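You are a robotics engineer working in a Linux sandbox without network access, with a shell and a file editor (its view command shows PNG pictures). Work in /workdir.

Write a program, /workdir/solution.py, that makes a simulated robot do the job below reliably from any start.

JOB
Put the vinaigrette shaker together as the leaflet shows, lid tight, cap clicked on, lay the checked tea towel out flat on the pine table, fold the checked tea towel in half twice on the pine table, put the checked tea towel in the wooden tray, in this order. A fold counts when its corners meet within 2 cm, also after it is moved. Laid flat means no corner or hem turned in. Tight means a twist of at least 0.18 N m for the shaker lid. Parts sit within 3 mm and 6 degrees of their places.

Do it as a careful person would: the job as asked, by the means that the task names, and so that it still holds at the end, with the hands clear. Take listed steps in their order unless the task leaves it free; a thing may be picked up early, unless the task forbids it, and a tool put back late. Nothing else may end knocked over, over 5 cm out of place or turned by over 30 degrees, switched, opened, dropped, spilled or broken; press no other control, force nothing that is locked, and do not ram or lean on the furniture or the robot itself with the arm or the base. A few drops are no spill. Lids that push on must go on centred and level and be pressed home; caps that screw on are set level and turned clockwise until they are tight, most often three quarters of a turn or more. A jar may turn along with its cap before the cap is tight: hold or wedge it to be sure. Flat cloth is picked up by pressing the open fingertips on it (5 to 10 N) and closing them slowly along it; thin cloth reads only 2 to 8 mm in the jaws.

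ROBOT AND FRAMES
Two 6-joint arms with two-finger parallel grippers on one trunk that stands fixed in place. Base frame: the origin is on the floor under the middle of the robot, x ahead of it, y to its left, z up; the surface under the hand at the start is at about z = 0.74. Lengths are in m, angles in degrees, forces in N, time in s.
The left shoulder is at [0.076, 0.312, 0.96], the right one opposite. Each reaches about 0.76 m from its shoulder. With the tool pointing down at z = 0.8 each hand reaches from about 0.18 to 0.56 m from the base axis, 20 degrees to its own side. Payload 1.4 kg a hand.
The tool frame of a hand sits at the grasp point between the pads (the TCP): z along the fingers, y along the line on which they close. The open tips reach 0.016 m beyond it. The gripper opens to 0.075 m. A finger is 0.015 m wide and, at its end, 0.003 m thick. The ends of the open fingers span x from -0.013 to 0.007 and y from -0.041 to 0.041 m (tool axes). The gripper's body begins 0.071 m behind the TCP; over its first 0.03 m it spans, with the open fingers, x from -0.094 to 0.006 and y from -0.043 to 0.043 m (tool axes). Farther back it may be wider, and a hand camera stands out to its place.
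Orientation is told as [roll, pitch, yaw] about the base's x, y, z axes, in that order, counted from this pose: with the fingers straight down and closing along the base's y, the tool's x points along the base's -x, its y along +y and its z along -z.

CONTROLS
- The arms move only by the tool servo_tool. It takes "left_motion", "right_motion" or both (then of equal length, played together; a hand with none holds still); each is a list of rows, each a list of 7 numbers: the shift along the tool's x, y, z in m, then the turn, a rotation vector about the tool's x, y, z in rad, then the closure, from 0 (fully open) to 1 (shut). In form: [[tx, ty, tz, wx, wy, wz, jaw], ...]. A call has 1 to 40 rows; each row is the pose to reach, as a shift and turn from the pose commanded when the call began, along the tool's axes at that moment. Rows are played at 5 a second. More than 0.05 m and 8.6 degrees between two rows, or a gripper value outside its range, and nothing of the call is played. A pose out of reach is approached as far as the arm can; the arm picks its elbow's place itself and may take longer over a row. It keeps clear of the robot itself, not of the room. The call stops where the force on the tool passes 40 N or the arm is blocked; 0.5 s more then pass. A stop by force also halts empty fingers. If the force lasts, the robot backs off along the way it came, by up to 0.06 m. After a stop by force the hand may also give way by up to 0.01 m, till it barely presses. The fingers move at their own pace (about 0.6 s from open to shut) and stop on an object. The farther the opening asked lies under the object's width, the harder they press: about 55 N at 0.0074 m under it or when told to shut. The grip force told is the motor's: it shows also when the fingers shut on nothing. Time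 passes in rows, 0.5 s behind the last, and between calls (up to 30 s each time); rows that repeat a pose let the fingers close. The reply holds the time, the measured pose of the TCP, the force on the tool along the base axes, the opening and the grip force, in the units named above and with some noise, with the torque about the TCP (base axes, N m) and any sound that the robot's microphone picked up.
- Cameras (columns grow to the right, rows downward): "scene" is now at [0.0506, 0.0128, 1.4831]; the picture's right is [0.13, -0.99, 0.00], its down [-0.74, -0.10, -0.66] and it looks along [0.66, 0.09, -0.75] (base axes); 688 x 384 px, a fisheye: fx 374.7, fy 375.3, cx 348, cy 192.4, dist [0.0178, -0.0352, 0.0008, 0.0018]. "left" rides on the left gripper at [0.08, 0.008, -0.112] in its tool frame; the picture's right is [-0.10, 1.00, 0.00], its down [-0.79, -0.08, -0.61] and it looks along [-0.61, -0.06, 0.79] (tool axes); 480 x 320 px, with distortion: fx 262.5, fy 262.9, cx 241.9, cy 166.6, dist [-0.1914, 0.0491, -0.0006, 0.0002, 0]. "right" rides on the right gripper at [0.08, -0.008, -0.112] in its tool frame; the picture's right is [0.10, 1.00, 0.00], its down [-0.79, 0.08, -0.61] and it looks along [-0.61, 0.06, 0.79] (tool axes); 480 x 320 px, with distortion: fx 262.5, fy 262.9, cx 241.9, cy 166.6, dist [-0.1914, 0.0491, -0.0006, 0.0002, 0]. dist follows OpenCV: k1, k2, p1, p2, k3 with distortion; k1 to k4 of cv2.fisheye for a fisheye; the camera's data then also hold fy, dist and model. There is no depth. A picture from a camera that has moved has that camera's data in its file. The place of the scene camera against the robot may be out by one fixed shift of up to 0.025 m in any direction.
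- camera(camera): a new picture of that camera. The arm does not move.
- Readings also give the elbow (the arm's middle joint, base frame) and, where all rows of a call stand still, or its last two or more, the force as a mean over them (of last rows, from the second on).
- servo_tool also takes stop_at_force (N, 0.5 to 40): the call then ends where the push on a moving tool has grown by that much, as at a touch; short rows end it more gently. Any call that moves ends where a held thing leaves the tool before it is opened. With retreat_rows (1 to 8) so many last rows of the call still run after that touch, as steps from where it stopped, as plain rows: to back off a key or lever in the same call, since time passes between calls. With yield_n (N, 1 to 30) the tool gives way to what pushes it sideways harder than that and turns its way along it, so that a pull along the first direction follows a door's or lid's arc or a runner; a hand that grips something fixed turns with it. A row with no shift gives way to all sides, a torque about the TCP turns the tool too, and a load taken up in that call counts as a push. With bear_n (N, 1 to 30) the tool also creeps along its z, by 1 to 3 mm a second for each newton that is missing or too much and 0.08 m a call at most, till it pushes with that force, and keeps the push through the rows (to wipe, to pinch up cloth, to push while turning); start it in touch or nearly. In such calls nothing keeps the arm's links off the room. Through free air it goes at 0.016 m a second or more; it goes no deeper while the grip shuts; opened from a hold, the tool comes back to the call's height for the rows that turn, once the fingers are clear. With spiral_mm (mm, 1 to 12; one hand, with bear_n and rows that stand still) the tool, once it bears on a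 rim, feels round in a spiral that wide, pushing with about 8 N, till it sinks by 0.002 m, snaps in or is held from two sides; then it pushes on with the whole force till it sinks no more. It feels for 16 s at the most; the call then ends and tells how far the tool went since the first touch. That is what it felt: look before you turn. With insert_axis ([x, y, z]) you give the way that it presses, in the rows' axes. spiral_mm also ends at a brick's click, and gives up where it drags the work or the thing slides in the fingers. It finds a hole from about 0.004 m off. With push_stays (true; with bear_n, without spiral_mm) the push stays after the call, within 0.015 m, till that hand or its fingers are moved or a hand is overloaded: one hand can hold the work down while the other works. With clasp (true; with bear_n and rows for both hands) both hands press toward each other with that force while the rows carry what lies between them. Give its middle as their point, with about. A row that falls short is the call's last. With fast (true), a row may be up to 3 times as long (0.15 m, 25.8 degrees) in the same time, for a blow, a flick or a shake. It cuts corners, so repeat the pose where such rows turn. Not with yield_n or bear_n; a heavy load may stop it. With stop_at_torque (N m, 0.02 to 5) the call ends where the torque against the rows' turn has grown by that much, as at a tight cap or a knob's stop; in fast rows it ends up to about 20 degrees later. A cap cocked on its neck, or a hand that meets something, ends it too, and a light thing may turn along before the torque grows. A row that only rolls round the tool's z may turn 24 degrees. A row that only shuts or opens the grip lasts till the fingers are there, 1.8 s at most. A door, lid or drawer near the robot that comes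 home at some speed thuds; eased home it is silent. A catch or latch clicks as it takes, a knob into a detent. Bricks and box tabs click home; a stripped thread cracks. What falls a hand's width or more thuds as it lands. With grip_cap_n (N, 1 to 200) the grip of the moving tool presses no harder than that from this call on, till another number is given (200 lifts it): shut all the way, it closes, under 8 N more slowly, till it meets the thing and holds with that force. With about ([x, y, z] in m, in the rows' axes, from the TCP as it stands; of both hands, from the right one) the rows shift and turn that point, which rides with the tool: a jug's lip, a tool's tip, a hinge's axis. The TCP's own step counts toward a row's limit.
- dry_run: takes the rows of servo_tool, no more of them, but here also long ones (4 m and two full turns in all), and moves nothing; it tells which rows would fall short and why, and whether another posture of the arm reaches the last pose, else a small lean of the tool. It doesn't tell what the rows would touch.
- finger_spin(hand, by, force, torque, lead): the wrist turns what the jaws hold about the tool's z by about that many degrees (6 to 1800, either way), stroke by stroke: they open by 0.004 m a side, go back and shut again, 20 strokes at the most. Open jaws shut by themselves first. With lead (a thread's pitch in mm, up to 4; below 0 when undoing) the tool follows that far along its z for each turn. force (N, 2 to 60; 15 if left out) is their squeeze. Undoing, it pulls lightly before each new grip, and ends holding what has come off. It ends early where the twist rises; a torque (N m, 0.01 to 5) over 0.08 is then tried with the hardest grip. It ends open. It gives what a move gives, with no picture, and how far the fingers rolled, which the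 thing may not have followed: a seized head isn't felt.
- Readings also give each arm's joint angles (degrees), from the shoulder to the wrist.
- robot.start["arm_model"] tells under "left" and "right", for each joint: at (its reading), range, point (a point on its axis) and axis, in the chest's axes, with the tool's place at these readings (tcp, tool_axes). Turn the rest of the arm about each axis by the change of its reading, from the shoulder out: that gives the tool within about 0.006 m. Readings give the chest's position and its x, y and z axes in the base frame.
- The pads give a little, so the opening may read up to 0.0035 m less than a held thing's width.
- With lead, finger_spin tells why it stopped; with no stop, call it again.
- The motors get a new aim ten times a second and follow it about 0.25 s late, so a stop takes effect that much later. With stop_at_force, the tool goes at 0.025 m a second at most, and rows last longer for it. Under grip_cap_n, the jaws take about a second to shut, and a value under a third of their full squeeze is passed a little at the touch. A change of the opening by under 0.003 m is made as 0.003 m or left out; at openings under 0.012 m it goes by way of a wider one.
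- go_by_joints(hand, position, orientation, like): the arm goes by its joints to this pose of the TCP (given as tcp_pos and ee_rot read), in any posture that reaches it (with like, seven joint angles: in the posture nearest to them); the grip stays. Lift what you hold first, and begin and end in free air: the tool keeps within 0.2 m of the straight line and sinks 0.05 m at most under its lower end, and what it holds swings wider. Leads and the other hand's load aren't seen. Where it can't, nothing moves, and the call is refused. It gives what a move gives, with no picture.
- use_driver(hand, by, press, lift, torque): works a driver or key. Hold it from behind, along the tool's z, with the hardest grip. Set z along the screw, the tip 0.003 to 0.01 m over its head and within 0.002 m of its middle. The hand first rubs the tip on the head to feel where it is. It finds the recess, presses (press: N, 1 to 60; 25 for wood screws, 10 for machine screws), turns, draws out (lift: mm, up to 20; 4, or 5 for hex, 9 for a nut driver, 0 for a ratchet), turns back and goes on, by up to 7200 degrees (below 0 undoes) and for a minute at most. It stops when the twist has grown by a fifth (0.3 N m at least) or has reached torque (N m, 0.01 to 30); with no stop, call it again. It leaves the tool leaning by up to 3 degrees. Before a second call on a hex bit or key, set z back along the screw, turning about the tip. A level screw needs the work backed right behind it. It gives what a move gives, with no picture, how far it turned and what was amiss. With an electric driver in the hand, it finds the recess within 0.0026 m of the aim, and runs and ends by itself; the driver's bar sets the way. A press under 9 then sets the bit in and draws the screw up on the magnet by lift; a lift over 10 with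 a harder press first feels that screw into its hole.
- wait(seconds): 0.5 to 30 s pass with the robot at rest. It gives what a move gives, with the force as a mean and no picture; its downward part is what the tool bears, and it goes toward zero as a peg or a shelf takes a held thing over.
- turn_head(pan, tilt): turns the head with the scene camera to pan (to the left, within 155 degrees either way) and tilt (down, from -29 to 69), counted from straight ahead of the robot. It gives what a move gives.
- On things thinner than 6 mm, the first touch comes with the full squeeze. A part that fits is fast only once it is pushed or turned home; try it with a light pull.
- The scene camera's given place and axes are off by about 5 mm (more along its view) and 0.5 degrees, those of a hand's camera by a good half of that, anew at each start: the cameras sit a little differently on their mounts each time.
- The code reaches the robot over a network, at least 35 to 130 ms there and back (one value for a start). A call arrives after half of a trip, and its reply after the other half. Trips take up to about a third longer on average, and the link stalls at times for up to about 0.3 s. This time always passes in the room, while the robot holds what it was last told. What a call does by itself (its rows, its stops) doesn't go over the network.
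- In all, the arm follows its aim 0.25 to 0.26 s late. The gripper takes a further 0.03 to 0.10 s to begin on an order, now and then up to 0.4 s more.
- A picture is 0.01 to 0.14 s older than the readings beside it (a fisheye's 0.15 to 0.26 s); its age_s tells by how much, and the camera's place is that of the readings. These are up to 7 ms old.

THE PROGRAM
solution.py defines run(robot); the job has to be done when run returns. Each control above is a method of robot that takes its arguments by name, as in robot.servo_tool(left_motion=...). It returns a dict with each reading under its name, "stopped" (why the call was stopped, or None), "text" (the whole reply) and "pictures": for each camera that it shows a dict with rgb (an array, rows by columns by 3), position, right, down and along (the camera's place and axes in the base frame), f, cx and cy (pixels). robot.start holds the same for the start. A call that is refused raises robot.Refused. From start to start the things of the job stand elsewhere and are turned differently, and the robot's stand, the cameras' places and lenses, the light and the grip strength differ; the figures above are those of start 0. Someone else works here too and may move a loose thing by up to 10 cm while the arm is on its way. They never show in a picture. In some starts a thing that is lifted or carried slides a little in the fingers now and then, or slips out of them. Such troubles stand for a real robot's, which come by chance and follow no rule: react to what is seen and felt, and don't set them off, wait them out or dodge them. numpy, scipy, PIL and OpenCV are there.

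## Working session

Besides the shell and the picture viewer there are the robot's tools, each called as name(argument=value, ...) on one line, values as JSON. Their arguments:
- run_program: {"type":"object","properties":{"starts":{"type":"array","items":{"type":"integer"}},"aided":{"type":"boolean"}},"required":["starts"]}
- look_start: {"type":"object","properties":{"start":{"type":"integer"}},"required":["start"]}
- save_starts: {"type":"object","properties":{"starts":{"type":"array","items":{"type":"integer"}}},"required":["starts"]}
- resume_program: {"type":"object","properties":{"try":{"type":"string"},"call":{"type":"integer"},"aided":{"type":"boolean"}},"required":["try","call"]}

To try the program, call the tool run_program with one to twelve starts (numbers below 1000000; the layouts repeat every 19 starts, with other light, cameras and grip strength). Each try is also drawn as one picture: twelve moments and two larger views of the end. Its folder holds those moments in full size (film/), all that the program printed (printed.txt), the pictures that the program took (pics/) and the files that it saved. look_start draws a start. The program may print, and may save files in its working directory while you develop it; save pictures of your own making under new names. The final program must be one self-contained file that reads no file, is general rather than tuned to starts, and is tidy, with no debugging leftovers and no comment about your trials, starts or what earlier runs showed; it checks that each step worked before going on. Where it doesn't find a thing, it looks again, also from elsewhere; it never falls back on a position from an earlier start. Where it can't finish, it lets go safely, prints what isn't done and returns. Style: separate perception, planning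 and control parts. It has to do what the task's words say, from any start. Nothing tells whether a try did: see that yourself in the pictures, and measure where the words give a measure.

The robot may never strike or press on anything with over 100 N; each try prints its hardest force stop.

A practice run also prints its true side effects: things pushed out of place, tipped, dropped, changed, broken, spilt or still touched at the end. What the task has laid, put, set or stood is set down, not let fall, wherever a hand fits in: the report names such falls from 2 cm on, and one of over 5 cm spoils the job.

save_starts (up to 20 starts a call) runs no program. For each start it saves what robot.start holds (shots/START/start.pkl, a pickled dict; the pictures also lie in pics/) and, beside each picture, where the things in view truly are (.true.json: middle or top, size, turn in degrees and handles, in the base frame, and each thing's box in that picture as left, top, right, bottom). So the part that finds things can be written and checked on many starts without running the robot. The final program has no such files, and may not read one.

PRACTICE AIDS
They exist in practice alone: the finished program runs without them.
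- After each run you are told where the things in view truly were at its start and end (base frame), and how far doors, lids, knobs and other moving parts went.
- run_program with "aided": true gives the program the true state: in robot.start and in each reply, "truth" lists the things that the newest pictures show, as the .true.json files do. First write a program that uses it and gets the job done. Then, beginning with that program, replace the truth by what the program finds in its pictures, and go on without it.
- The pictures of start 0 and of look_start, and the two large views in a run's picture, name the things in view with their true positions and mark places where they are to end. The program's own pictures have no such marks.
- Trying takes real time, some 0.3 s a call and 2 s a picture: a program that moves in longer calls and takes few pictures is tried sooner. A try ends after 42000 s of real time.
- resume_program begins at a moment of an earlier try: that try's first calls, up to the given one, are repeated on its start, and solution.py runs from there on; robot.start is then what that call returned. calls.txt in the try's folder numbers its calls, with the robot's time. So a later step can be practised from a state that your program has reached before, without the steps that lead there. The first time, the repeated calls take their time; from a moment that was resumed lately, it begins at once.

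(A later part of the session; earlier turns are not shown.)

```bash
cd /workdir/dev; ./t.sh 078_start62; python3 v9.py 078_start62:421:470 3 1 s
```

```text
[420] sheet [184, 507] 4 c1-c0 [-16, 495, 2] c2-c3 [-30, 490, 0] c3-c0 [18, 12, 0] max 502 502 open 0.49 top 0.766
[422] again right [-2, 1, 0]
[425] pressed [-1.343 -1.612  5.671] 8.85 4
[426] level right [-23, -7] -0.72
[427] down right [264, 253, 261, 259] 8
[430] ridge [[525, -261, 2], [512, 191, 3], [517, 195, 2], [541, -247, 1]] [([-7, -10, -6], {})]
[430] [0.0028]
[430] checkpoint held3
[430] carry 0.389 [(19, 19, 4, 0)]
[432] lifted [[505, -58, 11], [521, -58, 14], [550, -22, 29], [508, -68, 25]] []
[432] carry 0.255 [(36, 36, 0, 0)]
[434] hang [[456, 119, 21], [476, 123, 23], [509, 147, 39], [456, 107, 30]] []
[434] carry 0.267 [(31, 6, 0, 0)]
[436] landed [[456, 95, 6], [475, 97, 1], [488, 110, 2], [462, 45, 9]] [([14, 8, -1], {})]
[436] c1-c0 [19, 2, -5] c2-c3 [26, 65, -7] c3-c0 [6, -50, 3] max 70 70 open 0.24 top 0.777
[438] opened [[456, 96, 6], [475, 97, 1], [488, 111, 1], [462, 45, 9]] [([1, 9, -7], {})]
[442] fold2 c1-c0 [19, 1, -5] c2-c3 [26, 66, -8] c3-c0 [6, -51, 3] max 71 71 open 0.25 top 0.771
[442] checkpoint fold2
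[422, 427, 430, 432, 434, 436, 438, 442]
```

View /workdir/view/a.png

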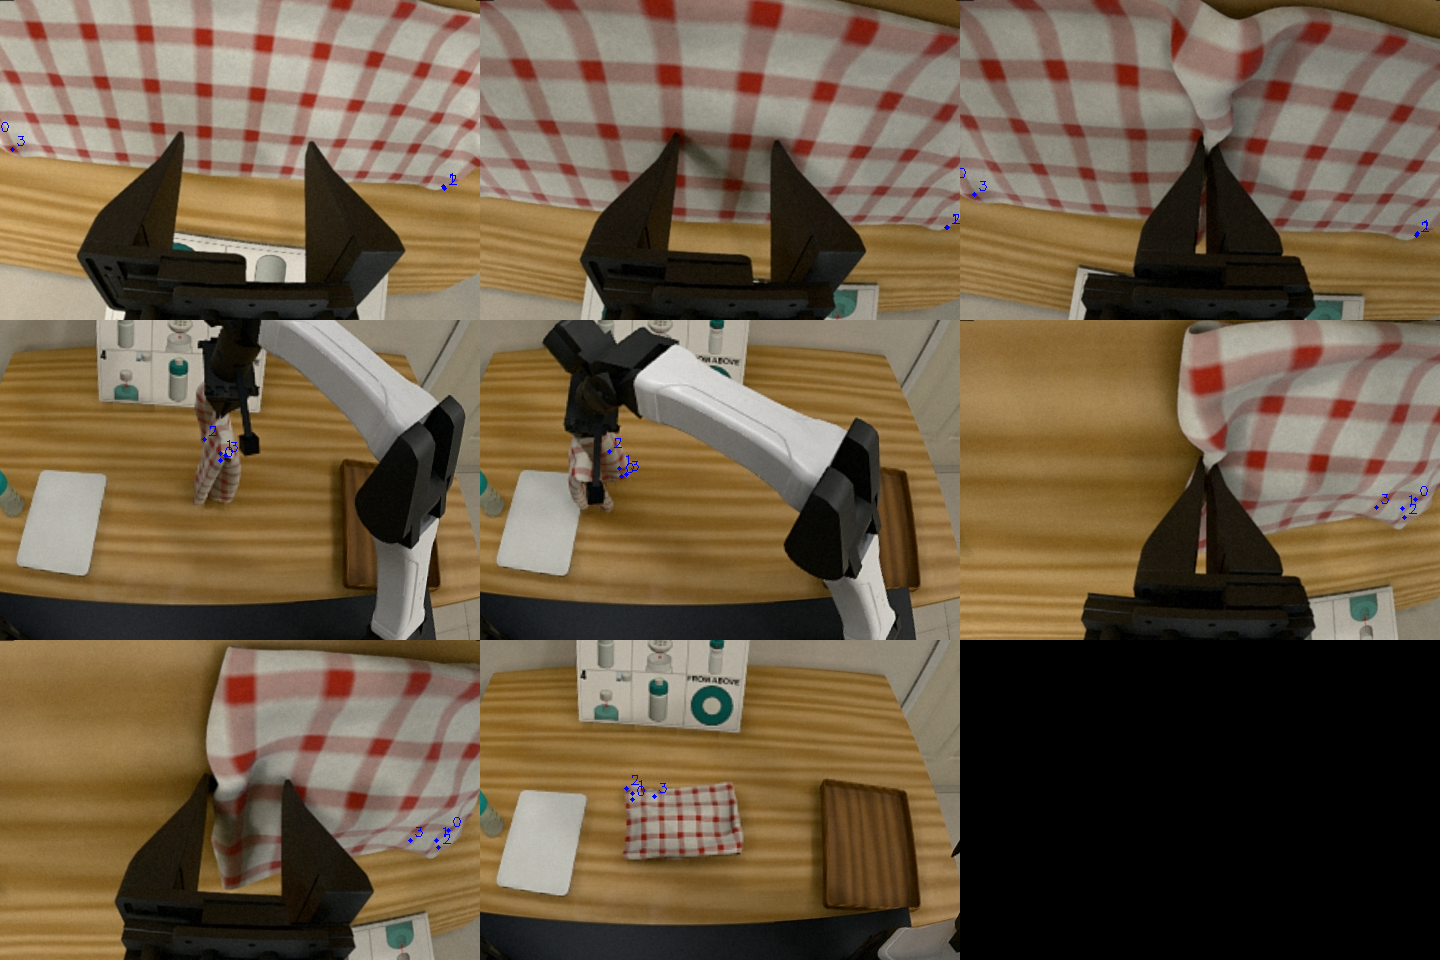

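```bash
cd /workdir/dev; cat > /tmp/k.py <<'E'
from fake import *
exec(open('xn.py').read())
rig=FakeRig('030_start62','laid'); layout,parts,spread=rig.extra; job=Folder(rig,layout,parts.values()); L,R=rig.arms
def pair(c,normal,span,near,far):
    opts={}
    for arm,s in ((near,-1),(far,1)):
        opts[arm]=[]
        for yaw in (normal,normal+180):
          for pitch in range(-40,41,8):
            p=tips_at(c+heading(normal)*s*span/2,tool_axes(yaw,pitch,normal)); k=awkwardness(arm,p,job.room,0.056)
            if k<99: opts[arm].append((k+abs(pitch)/16,wrap(yaw),pitch,p))
    res=[]
    for a,b in sorted(itertools.product(opts[near],opts[far]),key=lambda ab:ab[0][0]+ab[1][0]):
        g=arm_gap(rig.arms,{near:a[3],far:b[3]})
        if g>0.03: return (round(a[0]+b[0],1),round(g,3),a[1:3],b[1:3])
for normal,near,far in ((0,L,R),(0,R,L),(20,R,L),(-20,L,R),(35,R,L),(-35,L,R)):
  for y in (-0.1,-0.04,0.02):
    print(normal,near.name,y,[str(pair(vec(x,y,TABLE),normal,0.115,near,far)).replace('np.float64','') for x in (0.33,0.36,0.39)])
E
python3 - < /tmp/k.py
```

```text
0 left -0.1 ['None', 'None', 'None']
0 left -0.04 ['None', 'None', 'None']
0 left 0.02 ['None', 'None', 'None']
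0 right -0.1 ['None', 'None', 'None']
0 right -0.04 ['None', 'None', 'None']
0 right 0.02 ['None', 'None', 'None']
20 right -0.1 ['None', 'None', 'None']
20 right -0.04 ['None', 'None', 'None']
20 right 0.02 ['None', 'None', 'None']
-20 left -0.1 ['None', 'None', 'None']
-20 left -0.04 ['None', 'None', 'None']
-20 left 0.02 ['None', 'None', 'None']
35 right -0.1 ['None', '((17.7), (0.038), (35.0, 40), (-145.0, -24))', 'None']
35 right -0.04 ['None', '((14.4), (0.035), (35.0, 32), (35.0, -24))', '((10.8), (0.037), (35.0, 40), (-145.0, -24))']
35 right 0.02 ['None', '((13.4), (0.037), (35.0, 32), (35.0, -24))', '((8.9), (0.035), (35.0, 40), (35.0, -16))']
-35 left -0.1 ['None', '((15.0), (0.037), (-35.0, 24), (-35.0, -24))', '((11.9), (0.045), (-35.0, 40), (-35.0, -16))']
-35 left -0.04 ['None', '((15.3), (0.037), (-35.0, 24), (-35.0, -24))', '((12.6), (0.045), (-35.0, 40), (-35.0, -16))']
-35 left 0.02 ['None', '((16.6), (0.037), (-35.0, 24), (-35.0, -24))', '((13.8), (0.039), (-35.0, 40), (145.0, -16))']
```

```bash
cd /workdir/dev; cat >> /tmp/k.py <<'E'
print()
for normal,near,far in ((45,R,L),(55,R,L),(65,R,L),(90,R,L)):
  for y in (-0.1,-0.04,0.02):
    print(normal,near.name,y,[str(pair(vec(x,y,TABLE),normal,0.115,near,far)).replace('np.float64','') for x in (0.36,0.39,0.42)])
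import pickle
lay=pickle.load(open('layouts.pkl','rb')); lay=unplain(lay) if not isinstance(list(lay.values())[0] if isinstance(lay,dict) else lay[0],Layout) else lay
for k,l in (lay.items() if isinstance(lay,dict) else enumerate(lay)):
    p=WORKTOP.points(0)[l.leaflet]; print(k,'leaflet x>',p[:,0].min().round(3),'y',p[:,1].min().round(2),p[:,1].max().round(2),'board',l.board.corners()[:,1].min().round(3),'tray',l.tray.corners()[:,1].max().round(3),round(l.tray.yaw))
E
sed -i 's/^for normal,near,far in ((0,L,R).*/for normal,near,far in ():/' /tmp/k.py; python3 - < /tmp/k.py
```

```text
45 right -0.1 ['((9.8), (0.041), (45.0, 24), (-135.0, -40))', '((12.1), (0.039), (45.0, 40), (-135.0, -24))', 'None']
45 right -0.04 ['((9.4), (0.038), (45.0, 32), (45.0, -24))', '((9.1), (0.037), (45.0, 40), (45.0, -16))', '((10.7), (0.038), (45.0, 40), (-135.0, -24))']
45 right 0.02 ['((9.1), (0.038), (45.0, 32), (45.0, -24))', '((9.0), (0.038), (45.0, 32), (45.0, -24))', '((9.0), (0.037), (45.0, 40), (45.0, -16))']
55 right -0.1 ['((9.4), (0.04), (55.0, 24), (55.0, -32))', '((9.4), (0.042), (55.0, 24), (55.0, -32))', 'None']
55 right -0.04 ['((9.2), (0.03), (55.0, 24), (-125.0, -32))', '((9.2), (0.03), (55.0, 24), (-125.0, -32))', '((9.3), (0.039), (55.0, 40), (55.0, -16))']
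55 right 0.02 ['((9.1), (0.033), (55.0, 24), (55.0, -32))', '((9.1), (0.034), (55.0, 24), (55.0, -32))', '((9.1), (0.035), (55.0, 24), (55.0, -32))']
65 right -0.1 ['((9.2), (0.03), (65.0, 24), (-115.0, -32))', '((9.6), (0.048), (65.0, 24), (65.0, -32))', '((9.6), (0.039), (65.0, 40), (65.0, -16))']
65 right -0.04 ['((9.2), (0.031), (65.0, 24), (-115.0, -32))', '((9.2), (0.031), (65.0, 24), (-115.0, -32))', '((9.3), (0.031), (65.0, 24), (-115.0, -32))']
65 right 0.02 ['((9.2), (0.032), (65.0, 24), (-115.0, -32))', '((9.3), (0.032), (65.0, 24), (-115.0, -32))', '((9.3), (0.032), (65.0, 24), (-115.0, -32))']
90 right -0.1 ['((9.2), (0.032), (90.0, 16), (-90.0, -40))', '((9.2), (0.032), (90.0, 16), (-90.0, -40))', '((9.1), (0.03), (-90.0, 40), (-90.0, -8))']
90 right -0.04 ['((9.2), (0.034), (90.0, 16), (-90.0, -40))', '((9.1), (0.03), (-90.0, 32), (-90.0, -16))', '((9.2), (0.03), (-90.0, 32), (-90.0, -16))']
90 right 0.02 ['((9.2), (0.032), (90.0, 40), (-90.0, -16))', '((9.2), (0.032), (90.0, 40), (-90.0, -16))', '((9.3), (0.032), (90.0, 40), (-90.0, -16))']Traceback (most recent call last):
  File "<stdin>", line 26, in <module>
AttributeError: 'tuple' object has no attribute 'leaflet'
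```

```bash
cd /workdir/dev; python3 - <<'E'
import re
s=open('/tmp/k.py').read(); s=s[:s.index('for normal,near,far in ():')]
s=s.replace('if g>0.03','if g>0.025')
open('/tmp/pair.py','w').write(s)
E
cat /tmp/pair.py > /tmp/k.py; cat >> /tmp/k.py <<'E'
for normal,near,far in ((0,L,R),(-8,L,R),(-15,L,R),(8,R,L),(15,R,L),(8,L,R)):
  for y in (-0.14,-0.09,-0.04,0.02):
    print(normal,near.name,y,[str(pair(vec(x,y,TABLE),normal,0.275,near,far)).replace('np.float64','') for x in (0.41,0.44)])
lay=pickle.load(open('layouts.pkl','rb'))
for k,l in (lay.items() if isinstance(lay,dict) else enumerate(lay)):
    l=unplain(l); p=WORKTOP.points(0)[l.leaflet]; print(k,'leaflet x>',p[:,0].min().round(3),'y',p[:,1].min().round(2),p[:,1].max().round(2),'board',l.board.corners()[:,1].min().round(3),'tray',l.tray.corners()[:,1].max().round(3),round(l.tray.yaw))
E
python3 - < /tmp/k.py
```

```text
0 left -0.14 ['None', 'None']
0 left -0.09 ['((15.0), (0.026), (-180.0, 0), (0.0, 24))', '((14.7), (0.03), (-180.0, 8), (0.0, 32))']
0 left -0.04 ['((16.0), (0.032), (-180.0, 0), (0.0, 24))', '((15.4), (0.036), (-180.0, 8), (0.0, 32))']
0 left 0.02 ['None', 'None']
-8 left -0.14 ['None', 'None']
-8 left -0.09 ['None', 'None']
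-8 left -0.04 ['None', 'None']
-8 left 0.02 ['None', 'None']
-15 left -0.14 ['None', 'None']
-15 left -0.09 ['None', '((12.6), (0.029), (-15.0, 8), (-15.0, 24))']
-15 left -0.04 ['None', '((13.0), (0.028), (-15.0, 8), (-15.0, 32))']
-15 left 0.02 ['None', 'None']
8 right -0.14 ['None', 'None']
8 right -0.09 ['None', 'None']
8 right -0.04 ['None', 'None']
8 right 0.02 ['None', '((15.0), (0.035), (8.0, 16), (8.0, 32))']
15 right -0.14 ['None', 'None']
15 right -0.09 ['None', 'None']
15 right -0.04 ['None', 'None']
15 right 0.02 ['((13.0), (0.031), (15.0, 0), (15.0, 16))', '((11.7), (0.037), (15.0, 8), (15.0, 24))']
8 left -0.14 ['None', 'None']
8 left -0.09 ['None', 'None']
8 left -0.04 ['None', 'None']
8 left 0.02 ['None', 'None']Traceback (most recent call last):
  File "<stdin>", line 21, in <module>
AttributeError: 'tuple' object has no attribute 'leaflet'
```

```bash
cd /workdir/dev; cat env.py; cat src/23_layout.py; python3 - <<'E'
from env import *
lay=pickle.load(open('layouts.pkl','rb')); print(type(lay),len(lay)); x=list(lay.items())[0] if isinstance(lay,dict) else lay[0]; print([type(e) for e in x], str(x)[:200])
E
ls ../shots | head -50 | tr '\n' ' '
```

```text
import sys; sys.path.insert(0,'/workdir/dev')
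import build, mont, glob, json
open('/tmp/sol_dev.py','w').write(build.source(True)); sys.path.insert(0,'/tmp')
from sol_dev import *
import sol_dev
def show(ims,cols=2,scale=1.0,out='/workdir/view/a.png'): mont.mont([np.ascontiguousarray(i) for i in ims],out,cols,scale)


def largest_piece(mask, weight=None):
    labels, count = ndimage.label(mask)
    if not count:
        return mask
    return labels == 1 + np.argmax(ndimage.sum(mask if weight is None else weight, labels, range(1, count + 1)))


def convex_hull(mask):
    hull = np.zeros(mask.shape, np.uint8)
    if mask.any():
        cv2.fillConvexPoly(hull, cv2.convexHull(cv2.findNonZero(mask.astype(np.uint8))), 1)
    return hull > 0


def towel_mask(view, grid, white_ground, board=None, z=TABLE + 0.002):
    """The cells that the towel covers.

    Over `white_ground` only its red tells it from the rest; over the cells of the `board`, its warmer white too.
    """
    colours, reach = Colours(view), round(0.016 / grid.cell)
    lit = view.from_above((colours.brightness > 0.2).astype(np.float32), grid, z) > 0.9
    cloth, red, blue = (view.from_above(cue, grid, z) for cue in (colours.cloth, colours.red, colours.blue))
    checks = lit & (cloth > 0.55) & (red > 0.075)
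    body = grown(grown(checks, reach), -reach)
    body = largest_piece(grown(grown(body, -1), 1))
    if board is not None and (board & lit & ~grown(body, reach)).sum() > 50 and body.any():
        levels = np.median(blue[board & lit & ~grown(body, reach)]), np.percentile(blue[body], 90)
        white_ground = white_ground & ~(board & (blue < np.mean(levels)) & (levels[0] > levels[1] + 0.07))
    mask = body | lit & (cloth > 0.55) & (red > -0.06) & grown(body, 2 * reach) & ~white_ground
    return ndimage.binary_fill_holes(largest_piece(grown(grown(mask, -2), 2) | body, body))


class Layout:
    """What stays put on the table, as maps on the WORKTOP grid."""

    def __init__(self, view, board, tray):
        self.board, self.tray = board, tray
        colours, points = Colours(view), WORKTOP.points(TABLE)
        cloth = view.from_above(colours.cloth, WORKTOP)
        lit = view.from_above(colours.brightness, WORKTOP) > 0.35
        pine = grown(grown(lit & (cloth < 0.45), -3), 3)
        rows = pine[(points[:, 0, 0] > 0.2) & (points[:, 0, 0] < 0.6)].mean(0) > 0.15
        self.table = convex_hull(np.tile(rows, (len(points), 1)))
        on_board = board.distance(points) < 0.008
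        towel = towel_mask(view, WORKTOP, on_board | (points[..., 0] > 0.6))
        paper = grown(grown(lit & (cloth > 0.7) & self.table & (points[..., 0] > 0.56) & ~grown(towel, 1), -9), 9)
        self.leaflet = convex_hull(largest_piece(paper)) if paper.sum() > 300 else points[..., 0] > 0.62
        self.leaflet = convex_hull(self.leaflet | np.roll(self.leaflet, 2, 0) & (points[..., 0] > 0.6))
        self.heap = towel_mask(view, WORKTOP, np.ones(WORKTOP.shape, bool))
        self.bare = self.table & ~self.leaflet & (tray.distance(points) > 0)
        self.bare[[0, -1]] = self.bare[:, [0, -1]] = False
        self.heights = np.maximum.reduce([
            BOARD_HEIGHT * (board.distance(points) < 0),
            TRAY_HEIGHT * (abs(tray.distance(points) + 0.003) < 0.008),
            np.minimum(3.2 * WORKTOP.cell * ndimage.distance_transform_edt(self.leaflet) + 0.03, 0.27) * self.leaflet])

    @staticmethod
    def at(points, image):
        """The values of a WORKTOP map under these points."""
        cells = np.moveaxis(WORKTOP.cells(points), -1, 0)
        return ndimage.map_coordinates(image.astype(np.float32), cells, order=0, mode="nearest")

    def towel(self, view, grid):
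        points = grid.points(0)
        edge = self.board.distance(points)
        white = (edge < 0.005) | (self.at(points, grown(self.leaflet, 1) | ~self.table) > 0)
        return towel_mask(view, grid, white, edge < -0.004)
<class 'dict'> 11
[<class 'int'>, <class 'tuple'>] (0, ('030_start57', ('@', 'Layout', {'board': ('@', 'Slab', {'centre': array([0.354, 0.25 ]), 'yaw': np.float64(-2.6015600623073603), 'size': (0.24, 0.17)}), 'tray': ('@', 'Slab', {'centre': array([ 0
0 1 10 11 12 13 14 15 16 17 18 2 3 4 5 6 7 8 9 
```

```bash
cd /workdir/dev; cat src/20_view.py
```

```text
# ======================================================================================
# Perception
# ======================================================================================

def camera_pose(picture):
    """The camera's pose as the robot reports it."""
    u, _, v = np.linalg.svd(np.array([picture["right"], picture["down"], picture["along"]], float).T)
    return Pose(vec(picture["position"]), u @ v)


def corrected(pose, error):
    """A camera's pose after a shift (mm) and a turn about its own axes (degrees)."""
    return Pose(pose.p + error[:3] / 1000, pose.R @ rotation(error[3:]))


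class View:
    """A picture with its camera. One from a hand also knows that hand's joints and pose."""

    def __init__(self, picture, pose, q=None, hand=None):
        self.rgb = np.asarray(picture["rgb"])
        self.pose, self.rated_pose, self.q, self.hand = pose, camera_pose(picture), q, hand
        self.focal = vec(picture["f"], picture["fy"])
        self.centre = vec(picture["cx"], picture["cy"])
        self.dist = vec(picture["dist"])
        self.fisheye = picture["model"] == "fisheye"
        trace_view(self)  #DBG

    def smooth(self, sigma=0.7):
        return cv2.GaussianBlur(self.rgb.astype(np.float32), (0, 0), sigma)

    def project(self, points, pose=None):
        """The pixels of points; those far outside the field of view land off the picture."""
        x, y, z = np.moveaxis((pose or self.pose).to_local(np.asarray(points, float)), -1, 0)
        k, off_axis = self.dist, np.hypot(x, y)
        if self.fisheye:
            angle = np.arctan2(off_axis, z)
            a2 = angle * angle
            scale = angle * (1 + a2 * (k[0] + a2 * (k[1] + a2 * (k[2] + a2 * k[3])))) / np.maximum(off_axis, 1e-9)
            return np.stack([x * scale, y * scale], -1) * self.focal + self.centre
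        depth = np.maximum(z, off_axis / 2 + 1e-6)
        x, y = x / depth, y / depth
        r2 = x * x + y * y
        scale = 1 + r2 * (k[0] + r2 * (k[1] + r2 * k[4]))
        return np.stack([x * scale + 2 * k[2] * x * y + k[3] * (r2 + 2 * x * x),
                         y * scale + 2 * k[3] * x * y + k[2] * (r2 + 2 * y * y)], -1) * self.focal + self.centre

    def rays(self, pixels):
        pixels = np.ascontiguousarray(pixels, float)
        matrix = np.array([[self.focal[0], 0, self.centre[0]], [0, self.focal[1], self.centre[1]], [0, 0, 1]])
        flat = pixels.reshape(-1, 1, 2)
        if self.fisheye:
            plane = cv2.fisheye.undistortPoints(flat, matrix, self.dist)
        else:
            plane = cv2.undistortPointsIter(flat, matrix, self.dist, None, None, (3, 30, 1e-8))
        rays = unit(np.c_[plane.reshape(-1, 2), np.ones(len(flat))]) @ self.pose.R.T
        return rays.reshape(pixels.shape[:-1] + (3,))

    def on_level(self, pixels, z):
        rays = self.rays(pixels)
        return self.pose.p + rays * ((z - self.pose.p[2]) / np.minimum(rays[..., 2], -0.02))[..., None]

    def shows(self, pixels, border=2):
        height, width = self.rgb.shape[:2]
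        return ((pixels >= border) & (pixels <= (width - 1 - border, height - 1 - border))).all(-1)

    def from_above(self, image, grid, z=TABLE):
        """An image of this view, resampled onto a level grid; zero where it shows nothing."""
        pixels = self.project(grid.points(z)).astype(np.float32)
        return cv2.remap(image, pixels[..., 0], pixels[..., 1], cv2.INTER_LINEAR)


@dataclass
class Grid:
    """A map of a part of the table: rows run along x, columns along y."""
    x: tuple
    y: tuple
    cell: float

    @property
    def shape(self):
        return tuple(round((high - low) / self.cell) for low, high in (self.x, self.y))

    def points(self, z):
        xs, ys = (low + np.arange(count) * self.cell for (low, _), count in zip((self.x, self.y), self.shape))
        return np.stack(np.broadcast_arrays(xs[:, None], ys[None, :], z), -1)

    def place(self, cells):
        return np.asarray(cells) * self.cell + (self.x[0], self.y[0])

    def cells(self, places):
        return (np.asarray(places)[..., :2] - (self.x[0], self.y[0])) / self.cell


WORKTOP = Grid((0.16, 0.80), (-0.76, 0.66), 0.004)


def sample(image, pixels):
    return ndimage.map_coordinates(image, [pixels[..., 1], pixels[..., 0]], order=1, mode="nearest")


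def disc(radius):
    return cv2.getStructuringElement(cv2.MORPH_ELLIPSE, (2 * radius + 1, 2 * radius + 1))


def grown(mask, radius):
    """A mask grown by so many pixels, or shrunk if the radius is negative."""
    operation = cv2.dilate if radius > 0 else cv2.erode
    return operation(mask.astype(np.uint8), disc(abs(radius))) > 0


class Colours:
    """Colour cues of a view, taken against the pine so that light and colour cast drop out."""

    def __init__(self, view):
        self.image = view.smooth()
        logs = np.log(self.image + 3)
        blue, green = logs[..., 2] - logs[..., 0], logs[..., 1] - logs[..., 0]
        top = self.image.max(2)
        pine = (blue < -0.55) & (green > 0.55 * blue) & (green < -0.05) & (top > 40)
        pine &= top > 0.75 * np.median(top[pine]) if pine.any() else pine
        if pine.sum() < 200:
            self.pine, pine_blue, pine_green = np.percentile(top, 70), -0.95, -0.33
        else:
            self.pine, pine_blue, pine_green = (np.median(cue[pine]) for cue in (top, blue, green))
        self.brightness = top / self.pine
        self.blue, self.green = blue - pine_blue, green - pine_green
        self.dark = self.brightness < 0.3
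        self.pale = np.clip(self.blue / 0.8, 0, 1)
        self.dim = (math.log(self.pine) + pine_green - logs[..., 1]) / 0.5
        self.red = 0.33 * self.blue - self.green
        self.cloth = (self.blue - self.green) / 0.42


def steepest_fall(image, pixels, normals, reach):
    """Where along each normal an image falls most steeply: the offsets and the falls."""
    offsets = np.arange(-reach - 2, reach + 2.01, 0.5)
    profiles = sample(image, pixels[:, None] + normals[:, None] * offsets[:, None])
    falls = profiles[:, :-6] - profiles[:, 6:]
    middles = offsets[3:-3]
    best = np.argmax(falls * (1 - 0.3 * (middles / (reach + 1)) ** 2), axis=1)
    near = np.clip(best[:, None] + np.arange(-1, 7), 0, len(offsets) - 2)
    weights = np.take_along_axis(np.maximum(-np.diff(profiles), 0), near, 1) ** 2 + 1e-12
    return (weights * (offsets[near] + 0.25)).sum(1) / weights.sum(1), falls[np.arange(len(best)), best]


def robust_fit(misses, priors, x, spread, scale, weight=1.0):
    """One linearised least-squares step in which misses well over `scale` count for little."""
    def linearised(function):
        value = function(x)
        return value, np.array([(function(x + step) - value) / 0.01 for step in np.diag(0.01 * spread)]).T

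    (miss, slope), (prior, prior_slope) = linearised(misses), linearised(priors)
    step = np.zeros(len(x))
    for _ in range(12):
        weights = (weight / scale) ** 2 / (1 + ((miss + slope @ step) / scale) ** 2)
        step = -np.linalg.solve(slope.T * weights @ slope + prior_slope.T @ prior_slope,
                                slope.T * weights @ miss + prior_slope.T @ prior)
    return x + step * spread


@dataclass
class Slab:
    """A rectangular thing on the table; yaw is the bearing of its length."""
    centre: np.ndarray
    yaw: float
    size: tuple

    @property
    def axes(self):
        return np.array([heading(self.yaw)[:2], heading(self.yaw + 90)[:2]])

    def at(self, along, across, z=TABLE):
        """The point that lies so far from the centre, along the length and to the left of it."""
        return vec(self.centre + (along, across) @ self.axes, z)

    def corners(self):
        return self.centre + np.array([[-1, -1], [1, -1], [1, 1], [-1, 1]]) * self.size / 2 @ self.axes

    def distance(self, points):
        """The level distance of points from the outline, negative inside."""
        beyond = abs((np.asarray(points)[..., :2] - self.centre) @ self.axes.T) - np.divide(self.size, 2)
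        return norm(np.maximum(beyond, 0)) + np.minimum(beyond.max(-1), 0)

    def outline(self, spacing, inset=0.0):
        """Points along the four sides, less an inset at the corners, with their outward normals."""
        corners, points, normals = self.corners(), [], []
        for a, b in zip(corners, np.roll(corners, -1, 0)):
            along = unit(b - a)
            steps = np.linspace(inset, norm(b - a) - inset, int(norm(b - a) / spacing + 0.01))
            points.append(a + steps[:, None] * along)
            normals.append(np.tile((along[1], -along[0]), (len(steps), 1)))
        return np.vstack(points), np.vstack(normals)


def best_rectangle(inside, around, grid, size, yaws):
    """The rectangle that is best filled by one map and ringed by another, with its score."""
    span = int(norm(vec(size)) / 2 / grid.cell) + 6
    offsets = (np.indices((2 * span + 1,) * 2).transpose(1, 2, 0) - span) * grid.cell
    best = (-np.inf, None)
    for yaw in yaws:
        distance = Slab(np.zeros(2), yaw, size).distance(offsets)
        score = 0
        for image, zone in ((inside, (distance < 0) & (distance > -0.03)), (around, (distance > 0) & (distance < 0.016))):
            score = score + cv2.filter2D(image.astype(np.float32), -1, (zone / zone.sum()).astype(np.float32),
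                                         borderType=cv2.BORDER_CONSTANT)
        cell = np.unravel_index(score.argmax(), score.shape)
        if score[cell] / 2 > best[0]:
            best = (score[cell] / 2, Slab(grid.place(cell), float(yaw), size))
    return best


BOARD_SIZE, BOARD_HEIGHT = (0.24, 0.17), 0.007
TRAY_SIZE, TRAY_HEIGHT, TRAY_FLOOR = (0.305, 0.235), 0.03, 0.005


def find_board(view):
    """The white prep board, roughly, or None."""
    colours = Colours(view)
    lit = view.from_above((~colours.dark).astype(np.float32), WORKTOP, TABLE + 0.005)
    pale = view.from_above(colours.pale, WORKTOP, TABLE + 0.005)
    score, board = best_rectangle(lit * (pale > 0.6), lit * (pale < 0.4), WORKTOP, BOARD_SIZE, range(-90, 90, 3))
    return board if score > 0.7 else None


def find_tray(view):
    """The tray, which is darker and redder than the pine, roughly, or None."""
    colours = Colours(view)
    wood, redder, dark, dim = (view.from_above(image.astype(np.float32), WORKTOP, TABLE + TRAY_HEIGHT / 2) for image in (
        colours.cloth < 0.55, colours.red - 0.13 * np.minimum(colours.blue, 0) > 0.032, colours.dark, colours.dim))
    floor = grown(grown(wood * redder > 0.5, -2), 3)
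    tray = wood * np.maximum(np.clip(dim - 0.4, 0, 1) * (0.5 + 0.5 * grown(floor, 4)), floor)
    hidden = grown(grown(dark > 0.5, -3), 4)
    score, tray = best_rectangle(np.where(hidden, 0.8, tray), np.where(hidden, 0.6, 1 - tray), WORKTOP, TRAY_SIZE,
                                 range(-90, 90, 2))
    trace("tray", score)  #DBG
    return tray if score > 0.62 else None


def fingertip_pixels(view, mount):
    """The pixels of the two open fingers' ends, seen dark against whatever lies behind them."""
    brightness, found = view.smooth().max(2), []
    for u, v in view.project(FINGER_ENDS, mount).astype(int):
        window = cv2.resize(brightness[v - 28:v + 28, u - 28:u + 28], None, fx=4, fy=4)
        finger = window < (np.percentile(window, 3) + np.percentile(window[:56], 30)) / 2
        labels, count = ndimage.label(finger)
        if not count:
            return np.full((2, 2), np.nan)
        rows, columns = np.nonzero(labels == 1 + np.argmax(np.bincount(labels.ravel())[1:]))
        end = rows < rows.min() + 8
        found.append(vec(u - 28.5 + (columns[end].mean() + 0.5) / 4, v - 28.5 + rows.min() / 4))
    return np.array(found)


FINGER_ENDS = np.array([[0.007, -0.039, 0.016], [0.007, 0.039, 0.016]])
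```

```bash
cd /workdir/dev; cat > /tmp/k.py <<'E'
from env import *
lay=pickle.load(open('layouts.pkl','rb'))
for k,(r,l) in sorted(lay.items()):
    l=unplain(l); p=WORKTOP.points(0)[l.leaflet]; print(k,'leaflet x>',p[:,0].min().round(3),'y',p[:,1].min().round(2),p[:,1].max().round(2),'board',l.board.corners()[:,1].min().round(3),'tray',l.tray.corners()[:,1].max().round(3),round(l.tray.yaw), l.tray.centre)
for k in range(19):
    t={e['name']:e for e in json.load(open(sorted(glob.glob(f'../shots/{k}/pics/*scene*.true.json'))[0]))}
    print(k,[(n[:9],t[n].get('centre') or t[n].get('top'),t[n].get('yaw')) for n in t if 'tray' in n or 'board' in n][-2:])
E
python3 - < /tmp/k.py; python3 - <<'E'
import sys; sys.path.insert(0,'/workdir/dev')
from env import *
ims=[cv2.imread(sorted(glob.glob(f'/workdir/shots/{k}/pics/*scene.png'))[0])[...,::-1] for k in range(19)]
show(ims,4,0.6)
E
```

```text
0 leaflet x> 0.616 y -0.42 0.06 board 0.16 tray -0.348 -1 [ 0.343 -0.47 ]
1 leaflet x> 0.652 y -0.4 0.07 board 0.167 tray -0.296 -9 [ 0.322 -0.436]
2 leaflet x> 0.676 y -0.24 0.22 board 0.206 tray -0.228 -7 [ 0.317 -0.364]
3 leaflet x> 0.624 y -0.32 0.15 board 0.166 tray -0.352 0 [ 0.352 -0.471]
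4 leaflet x> 0.6 y -0.31 0.16 board 0.164 tray -0.349 1 [ 0.341 -0.468]
5 leaflet x> 0.66 y -0.19 0.27 board 0.199 tray -0.296 -8 [ 0.333 -0.434]
6 leaflet x> 0.604 y -0.41 0.08 board 0.18 tray -0.273 72 [ 0.391 -0.454]
7 leaflet x> 0.648 y -0.27 0.2 board 0.174 tray -0.275 -12 [ 0.323 -0.421]
9 leaflet x> 0.628 y -0.25 0.23 board 0.238 tray -0.249 -1 [ 0.323 -0.369]
10 leaflet x> 0.628 y -0.38 0.1 board 0.161 tray -0.287 -86 [ 0.372 -0.448]
16 leaflet x> 0.6 y -0.4 0.09 board 0.062 tray -0.401 10 [ 0.327 -0.544]Traceback (most recent call last):
  File "<stdin>", line 6, in <module>
TypeError: string indices must be integers, not 'str'
```

View /workdir/view/a.png

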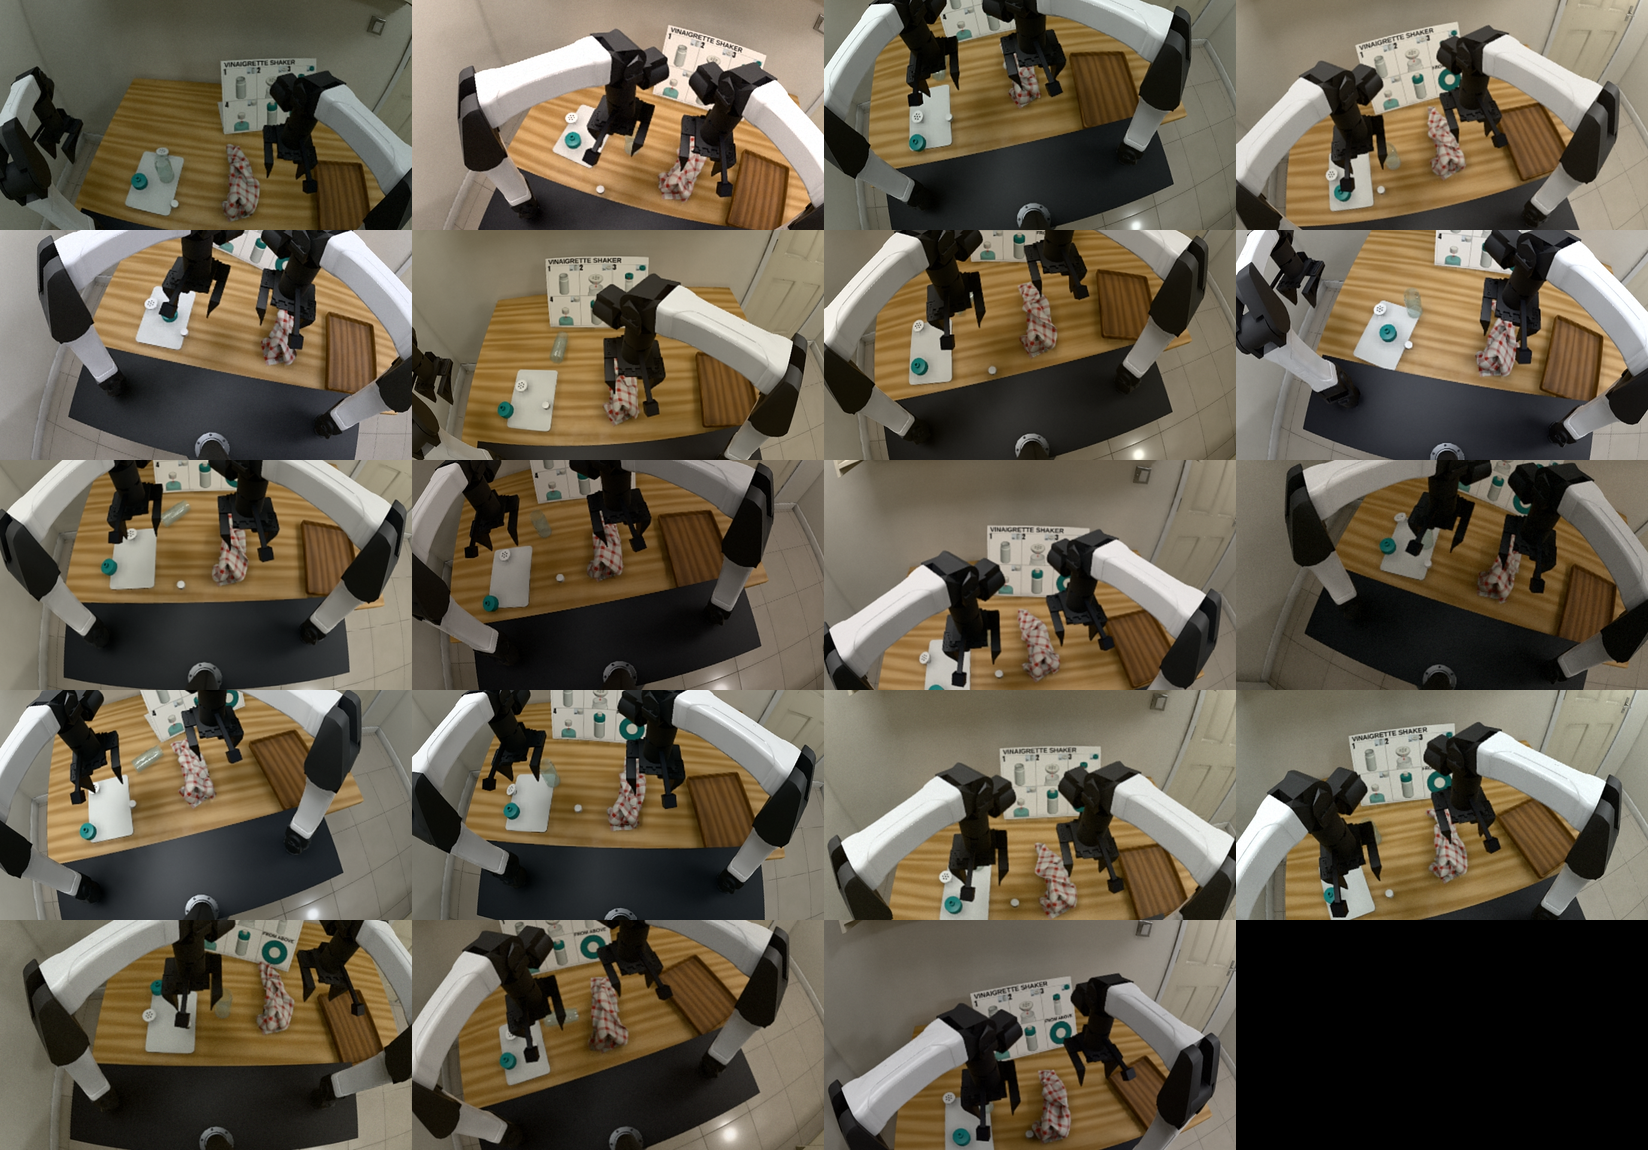

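```bash
cd /workdir/dev; cat /tmp/pair.py > /tmp/k.py; cat >> /tmp/k.py <<'E'
def seq(c,normal,xs,first,second):
    pts={a:c+heading(normal)*s for a,s in zip((first,second),xs)}
    for a in rig.arms: a.goal=a.joints_for(parking(a))
    P={a:plan_pinch(rig.arms,a,pts[a],[(0,normal),(0,normal+180)],job.room,0.056) for a in pts}
    if None in P.values(): return None
    tip=P[first].to_base(TIPS)
    for mag in range(0,51,10):
        res=[]
        for b in range(0,360,30):
            p=P[first].turned(rotation(np.cross(heading(b),UP)*mag),tip).raised(0.01)
            if first.margin(p)<4 or body_gap(first,first.joints_for(p))<0.005 or job.room.clearance(p,0)<0.006: continue
            res.append((round(min(arm_gap(rig.arms,{first:p,second:q}) for q in (P[second],P[second].raised(0.05))),3),b))
        if res and max(res)[0]>0.03: return mag,max(res),[(round(yaw_of(p)),round(angle_between(p.R[:,2],-UP))) for p in P.values()]
for name,first,second,xs in (('Lnear first',L,R,(-.135,.135)),('Rfar first',R,L,(.135,-.135)),('Rnear first',R,L,(-.135,.135)),('Lfar first',L,R,(.135,-.135))):
  for y in (-0.15,-0.09,-0.04,0.02):
    print(name,y,[str(seq(vec(x,y,TABLE),0,xs,first,second)).replace('np.float64','') for x in (0.405,0.43)])
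for xn in (0.29,0.31,0.33):
  print(xn,[str(pair(vec((xn+0.545)/2,y,TABLE),0,0.545-xn,*o)).replace('np.float64','') for y,o in ((-0.14,(L,R)),(-0.09,(L,R)),(-0.04,(L,R)),(0.02,(R,L)))])
E
python3 - < /tmp/k.py
```

```text
Lnear first -0.15 ['(20, ((0.036), 300), [(180, 16), (0, 16)])', '(20, ((0.04), 300), [(180, 8), (0, 24)])']
Lnear first -0.09 ['None', 'None']
Lnear first -0.04 ['None', 'None']
Lnear first 0.02 ['None', 'None']
Rfar first -0.15 ['None', 'None']
Rfar first -0.09 ['None', 'None']
Rfar first -0.04 ['None', '(50, ((0.038), 120), [(0, 32), (0, 8)])']
Rfar first 0.02 ['None', '(50, ((0.032), 120), [(0, 40), (0, 8)])']
Rnear first -0.15 ['None', 'None']
Rnear first -0.09 ['None', 'None']
Rnear first -0.04 ['None', 'None']
Rnear first 0.02 ['None', 'None']
Lfar first -0.15 ['None', 'None']
Lfar first -0.09 ['None', 'None']
Lfar first -0.04 ['None', 'None']
Lfar first 0.02 ['None', 'None']
0.29 ['None', 'None', 'None', 'None']
0.31 ['None', '((13.0), (0.026), (-180.0, 8), (0.0, 24))', 'None', 'None']
0.33 ['((13.5), (0.033), (-180.0, 16), (0.0, 24))', '((14.1), (0.037), (-180.0, 16), (0.0, 24))', 'None', 'None']
```

```bash
cd /workdir/dev; cat /tmp/pair.py > /tmp/k.py; cat >> /tmp/k.py <<'E'
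for near,far,y in ((L,R,-0.04),(R,L,-0.04),(R,L,0.02),(L,R,-0.1)):
  for pn in (-8,0,8,16,24,32):
    a=tips_at(vec(0.27,y,TABLE),tool_axes(0,pn)); b=tips_at(vec(0.545,y,TABLE),tool_axes(0,32))
    qa,qb=near.joints_for(a),far.joints_for(b)
    if qa is None or qb is None: continue
    A,B=near.chain.balls(qa),far.chain.balls(qb); G=ball_gaps(A,B); i,j=np.unravel_index(G.argmin(),G.shape)
    print(near.name,y,pn,round(G.min(),3),i,j,mm(A[i]),mm(B[j]),'body',round(body_gap(near,qa),3),qa.round(),round(near.margin(a)))
E
python3 - < /tmp/k.py
```

```text
left -0.04 -8 -0.026 7 4 [339, -46, 992] [387, -106, 1027] body 0.01 [-51.  52.  83.  49.  -5. -54.] 39
left -0.04 0 -0.006 7 4 [310, -40, 998] [387, -106, 1027] body -0.01 [-54.  47.  91.  41.   1. -57.] 47
left -0.04 8 0.013 7 3 [281, -36, 1003] [359, -123, 1043] body -0.024 [-57.  43.  98.  34.   8. -59.] 54
left -0.04 16 0.027 7 1 [252, -31, 1004] [303, -156, 1074] body -0.025 [-60.  39. 104.  28.  15. -62.] 56
left -0.04 24 0.042 7 1 [225, -27, 1001] [303, -156, 1074] body -0.025 [-63.  37. 109.  22.  23. -64.] 54
left -0.04 32 0.061 7 1 [199, -24, 994] [303, -156, 1074] body -0.025 [-67.  36. 113.  16.  30. -66.] 52
right -0.04 -8 -0.034 7 5 [359, -34, 981] [402, 24, 1009] body 0.019 [42. 45. 99. 45.  4. 40.] 43
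right -0.04 0 -0.012 7 5 [328, -40, 988] [402, 24, 1009] body -0.004 [ 44.  40. 107.  36.  -1.  43.] 52
right -0.04 8 0.011 7 4 [298, -45, 992] [375, 45, 1019] body -0.023 [ 47.  36. 114.  28.  -7.  45.] 60
right -0.04 16 0.031 10 4 [318, 11, 928] [375, 45, 1019] body -0.025 [ 50.  32. 121.  20. -13.  48.] 54
right -0.04 24 0.046 10 3 [289, 12, 931] [348, 67, 1028] body -0.025 [ 54.  30. 127.  12. -20.  50.] 48
right -0.04 32 0.062 10 1 [260, 14, 929] [294, 111, 1047] body -0.025 [ 58.  29. 132.   4. -27.  52.] 43
right 0.02 -8 -0.037 7 5 [358, 26, 982] [399, 74, 1020] body 0.02 [48. 53. 84. 52.  5. 46.] 36
right 0.02 0 -0.017 7 5 [328, 20, 989] [399, 74, 1020] body -0.003 [50. 48. 93. 43. -1. 49.] 45
right 0.02 8 0.004 7 4 [299, 15, 993] [372, 92, 1036] body -0.022 [ 53.  43. 100.  35.  -7.  51.] 53
right 0.02 16 0.027 7 4 [270, 10, 994] [372, 92, 1036] body -0.025 [ 56.  40. 106.  28. -14.  53.] 60
right 0.02 24 0.048 7 3 [242, 6, 990] [345, 110, 1052] body -0.025 [ 59.  37. 112.  21. -21.  55.] 63
right 0.02 32 0.065 13 15 [279, 11, 803] [410, 12, 811] body -0.025 [ 63.  36. 117.  14. -29.  57.] 58
left -0.1 -8 -0.031 7 4 [337, -105, 992] [384, -152, 1037] body 0.009 [-56.  63.  62.  60.  -5. -58.] 27
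left -0.1 0 -0.013 7 3 [309, -100, 999] [356, -165, 1056] body -0.01 [-58.  57.  71.  51.   1. -61.] 36
left -0.1 8 0.004 7 3 [281, -96, 1004] [356, -165, 1056] body -0.023 [-61.  53.  79.  44.   8. -63.] 44
left -0.1 16 0.016 7 1 [253, -92, 1005] [301, -190, 1095] body -0.025 [-64.  49.  85.  38.  16. -66.] 50
left -0.1 24 0.031 7 1 [226, -88, 1002] [301, -190, 1095] body -0.025 [-67.  47.  91.  32.  23. -68.] 50
left -0.1 32 0.05 7 1 [201, -86, 995] [301, -190, 1095] body -0.025 [-70.  45.  95.  27.  31. -70.] 48
```

```bash
cd /workdir/dev; cat /tmp/pair.py > /tmp/k.py; cat >> /tmp/k.py <<'E'
def seq(c,normal,xs,first,second,lift):
    pts={a:c+heading(normal)*s for a,s in zip((first,second),xs)}
    for a in rig.arms: a.goal=a.joints_for(parking(a))
    P={a:plan_pinch(rig.arms,a,pts[a],[(0,normal),(0,normal+180)],job.room,0.056) for a in pts}
    if None in P.values(): return None
    for a in P: a.goal=a.joints_for(P[a])
    s=station_of(first); s=replace(s,point=s.point+UP*lift)
    try: p=plan_carry(rig.arms,{first:[s,s,s]})[first][-1]
    except Trouble: return 'T'
    return [(round(yaw_of(q)),round(angle_between(q.R[:,2],-UP))) for q in (P[first],p,P[second])],[round(arm_gap(rig.arms,{first:p,second:q}),3) for q in (P[second],P[second].raised(0.05))],round(body_gap(first,first.joints_for(p)),3),mm(norm(p.to_base(TIPS)-s.point))
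for name,first,second,xs in (('Lnear first',L,R,(-.135,.135)),('Rfar first',R,L,(.135,-.135)),('Rnear first',R,L,(-.135,.135)),('Lfar first',L,R,(.135,-.135))):
  for y in (-0.15,-0.09,-0.04,0.02):
    print(name,y,[str(seq(vec(0.41,y,TABLE),0,xs,first,second,h)).replace('np.float64','') for h in (0.025,0.06)])
E
python3 - < /tmp/k.py
```

```text
Lnear first -0.15 ['([(180, 16), (-178, 19), (0, 16)], [(0.039), (0.042)], (0.012), 0)', '([(180, 16), (-180, 24), (0, 16)], [(0.04), (0.049)], (0.012), 0)']
Lnear first -0.09 ['([(0, 16), (0, 29), (0, 24)], [(0.029), (0.021)], (0.015), 0)', '([(0, 16), (0, 33), (0, 24)], [(0.04), (0.029)], (0.037), 0)']
Lnear first -0.04 ['([(0, 16), (0, 28), (0, 24)], [(0.029), (0.022)], (0.015), 0)', '([(0, 16), (0, 30), (0, 24)], [(0.04), (0.034)], (0.038), 0)']
Lnear first 0.02 ['([(0, 16), (9, 36), (0, 40)], [(0.028), (0.018)], (0.003), 0)', '([(0, 16), (0, 28), (0, 40)], [(0.04), (0.035)], (0.021), 0)']
Rfar first -0.15 ['([(0, 16), (1, 42), (180, 16)], [(0.029), (0.004)], (0.222), 0)', '([(0, 16), (0, 43), (180, 16)], [(0.039), (0.013)], (0.229), 0)']
Rfar first -0.09 ['([(0, 24), (6, 43), (0, 16)], [(0.017), (0.025)], (0.212), 0)', '([(0, 24), (5, 60), (0, 16)], [(0.019), (0.023)], (0.218), 0)']
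Rfar first -0.04 ['([(0, 24), (6, 41), (0, 16)], [(0.02), (0.042)], (0.172), 0)', '([(0, 24), (3, 57), (0, 16)], [(0.029), (0.057)], (0.172), 0)']
Rfar first 0.02 ['([(0, 40), (7, 44), (0, 16)], [(0.016), (0.021)], (0.195), 0)', '([(0, 40), (5, 62), (0, 16)], [(0.016), (0.029)], (0.205), 0)']
Rnear first -0.15 ['None', 'None']
Rnear first -0.09 ['([(0, 16), (-4, 39), (0, 40)], [(0.012), (0.005)], (0.001), 0)', '([(0, 16), (-2, 21), (0, 40)], [(0.012), (0.015)], (0.007), 0)']
Rnear first -0.04 ['([(0, 16), (-4, 12), (0, 32)], [(0.007), (0.014)], (-0.003), 0)', '([(0, 16), (-2, 24), (0, 32)], [(0.031), (0.029)], (0.009), 0)']
Rnear first 0.02 ['([(0, 16), (-2, 15), (0, 24)], [(0.019), (0.02)], (0.009), 0)', '([(0, 16), (0, 28), (0, 24)], [(0.039), (0.027)], (0.018), 0)']
Lfar first -0.15 ['None', 'None']
Lfar first -0.09 ['([(0, 40), (-14, 47), (0, 16)], [(0.011), (0.02)], (0.176), 0)', '([(0, 40), (-6, 59), (0, 16)], [(0.015), (0.036)], (0.158), 0)']
Lfar first -0.04 ['([(0, 32), (42, 20), (0, 16)], [(-0.005), (0.012)], (0.162), 0)', '([(0, 32), (45, 19), (0, 16)], [(-0.005), (-0.004)], (0.174), 0)']
Lfar first 0.02 ['([(0, 24), (38, 17), (0, 16)], [(0.0), (0.009)], (0.171), 0)', '([(0, 24), (37, 14), (0, 16)], [(-0.001), (-0.014)], (0.18), 0)']
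```

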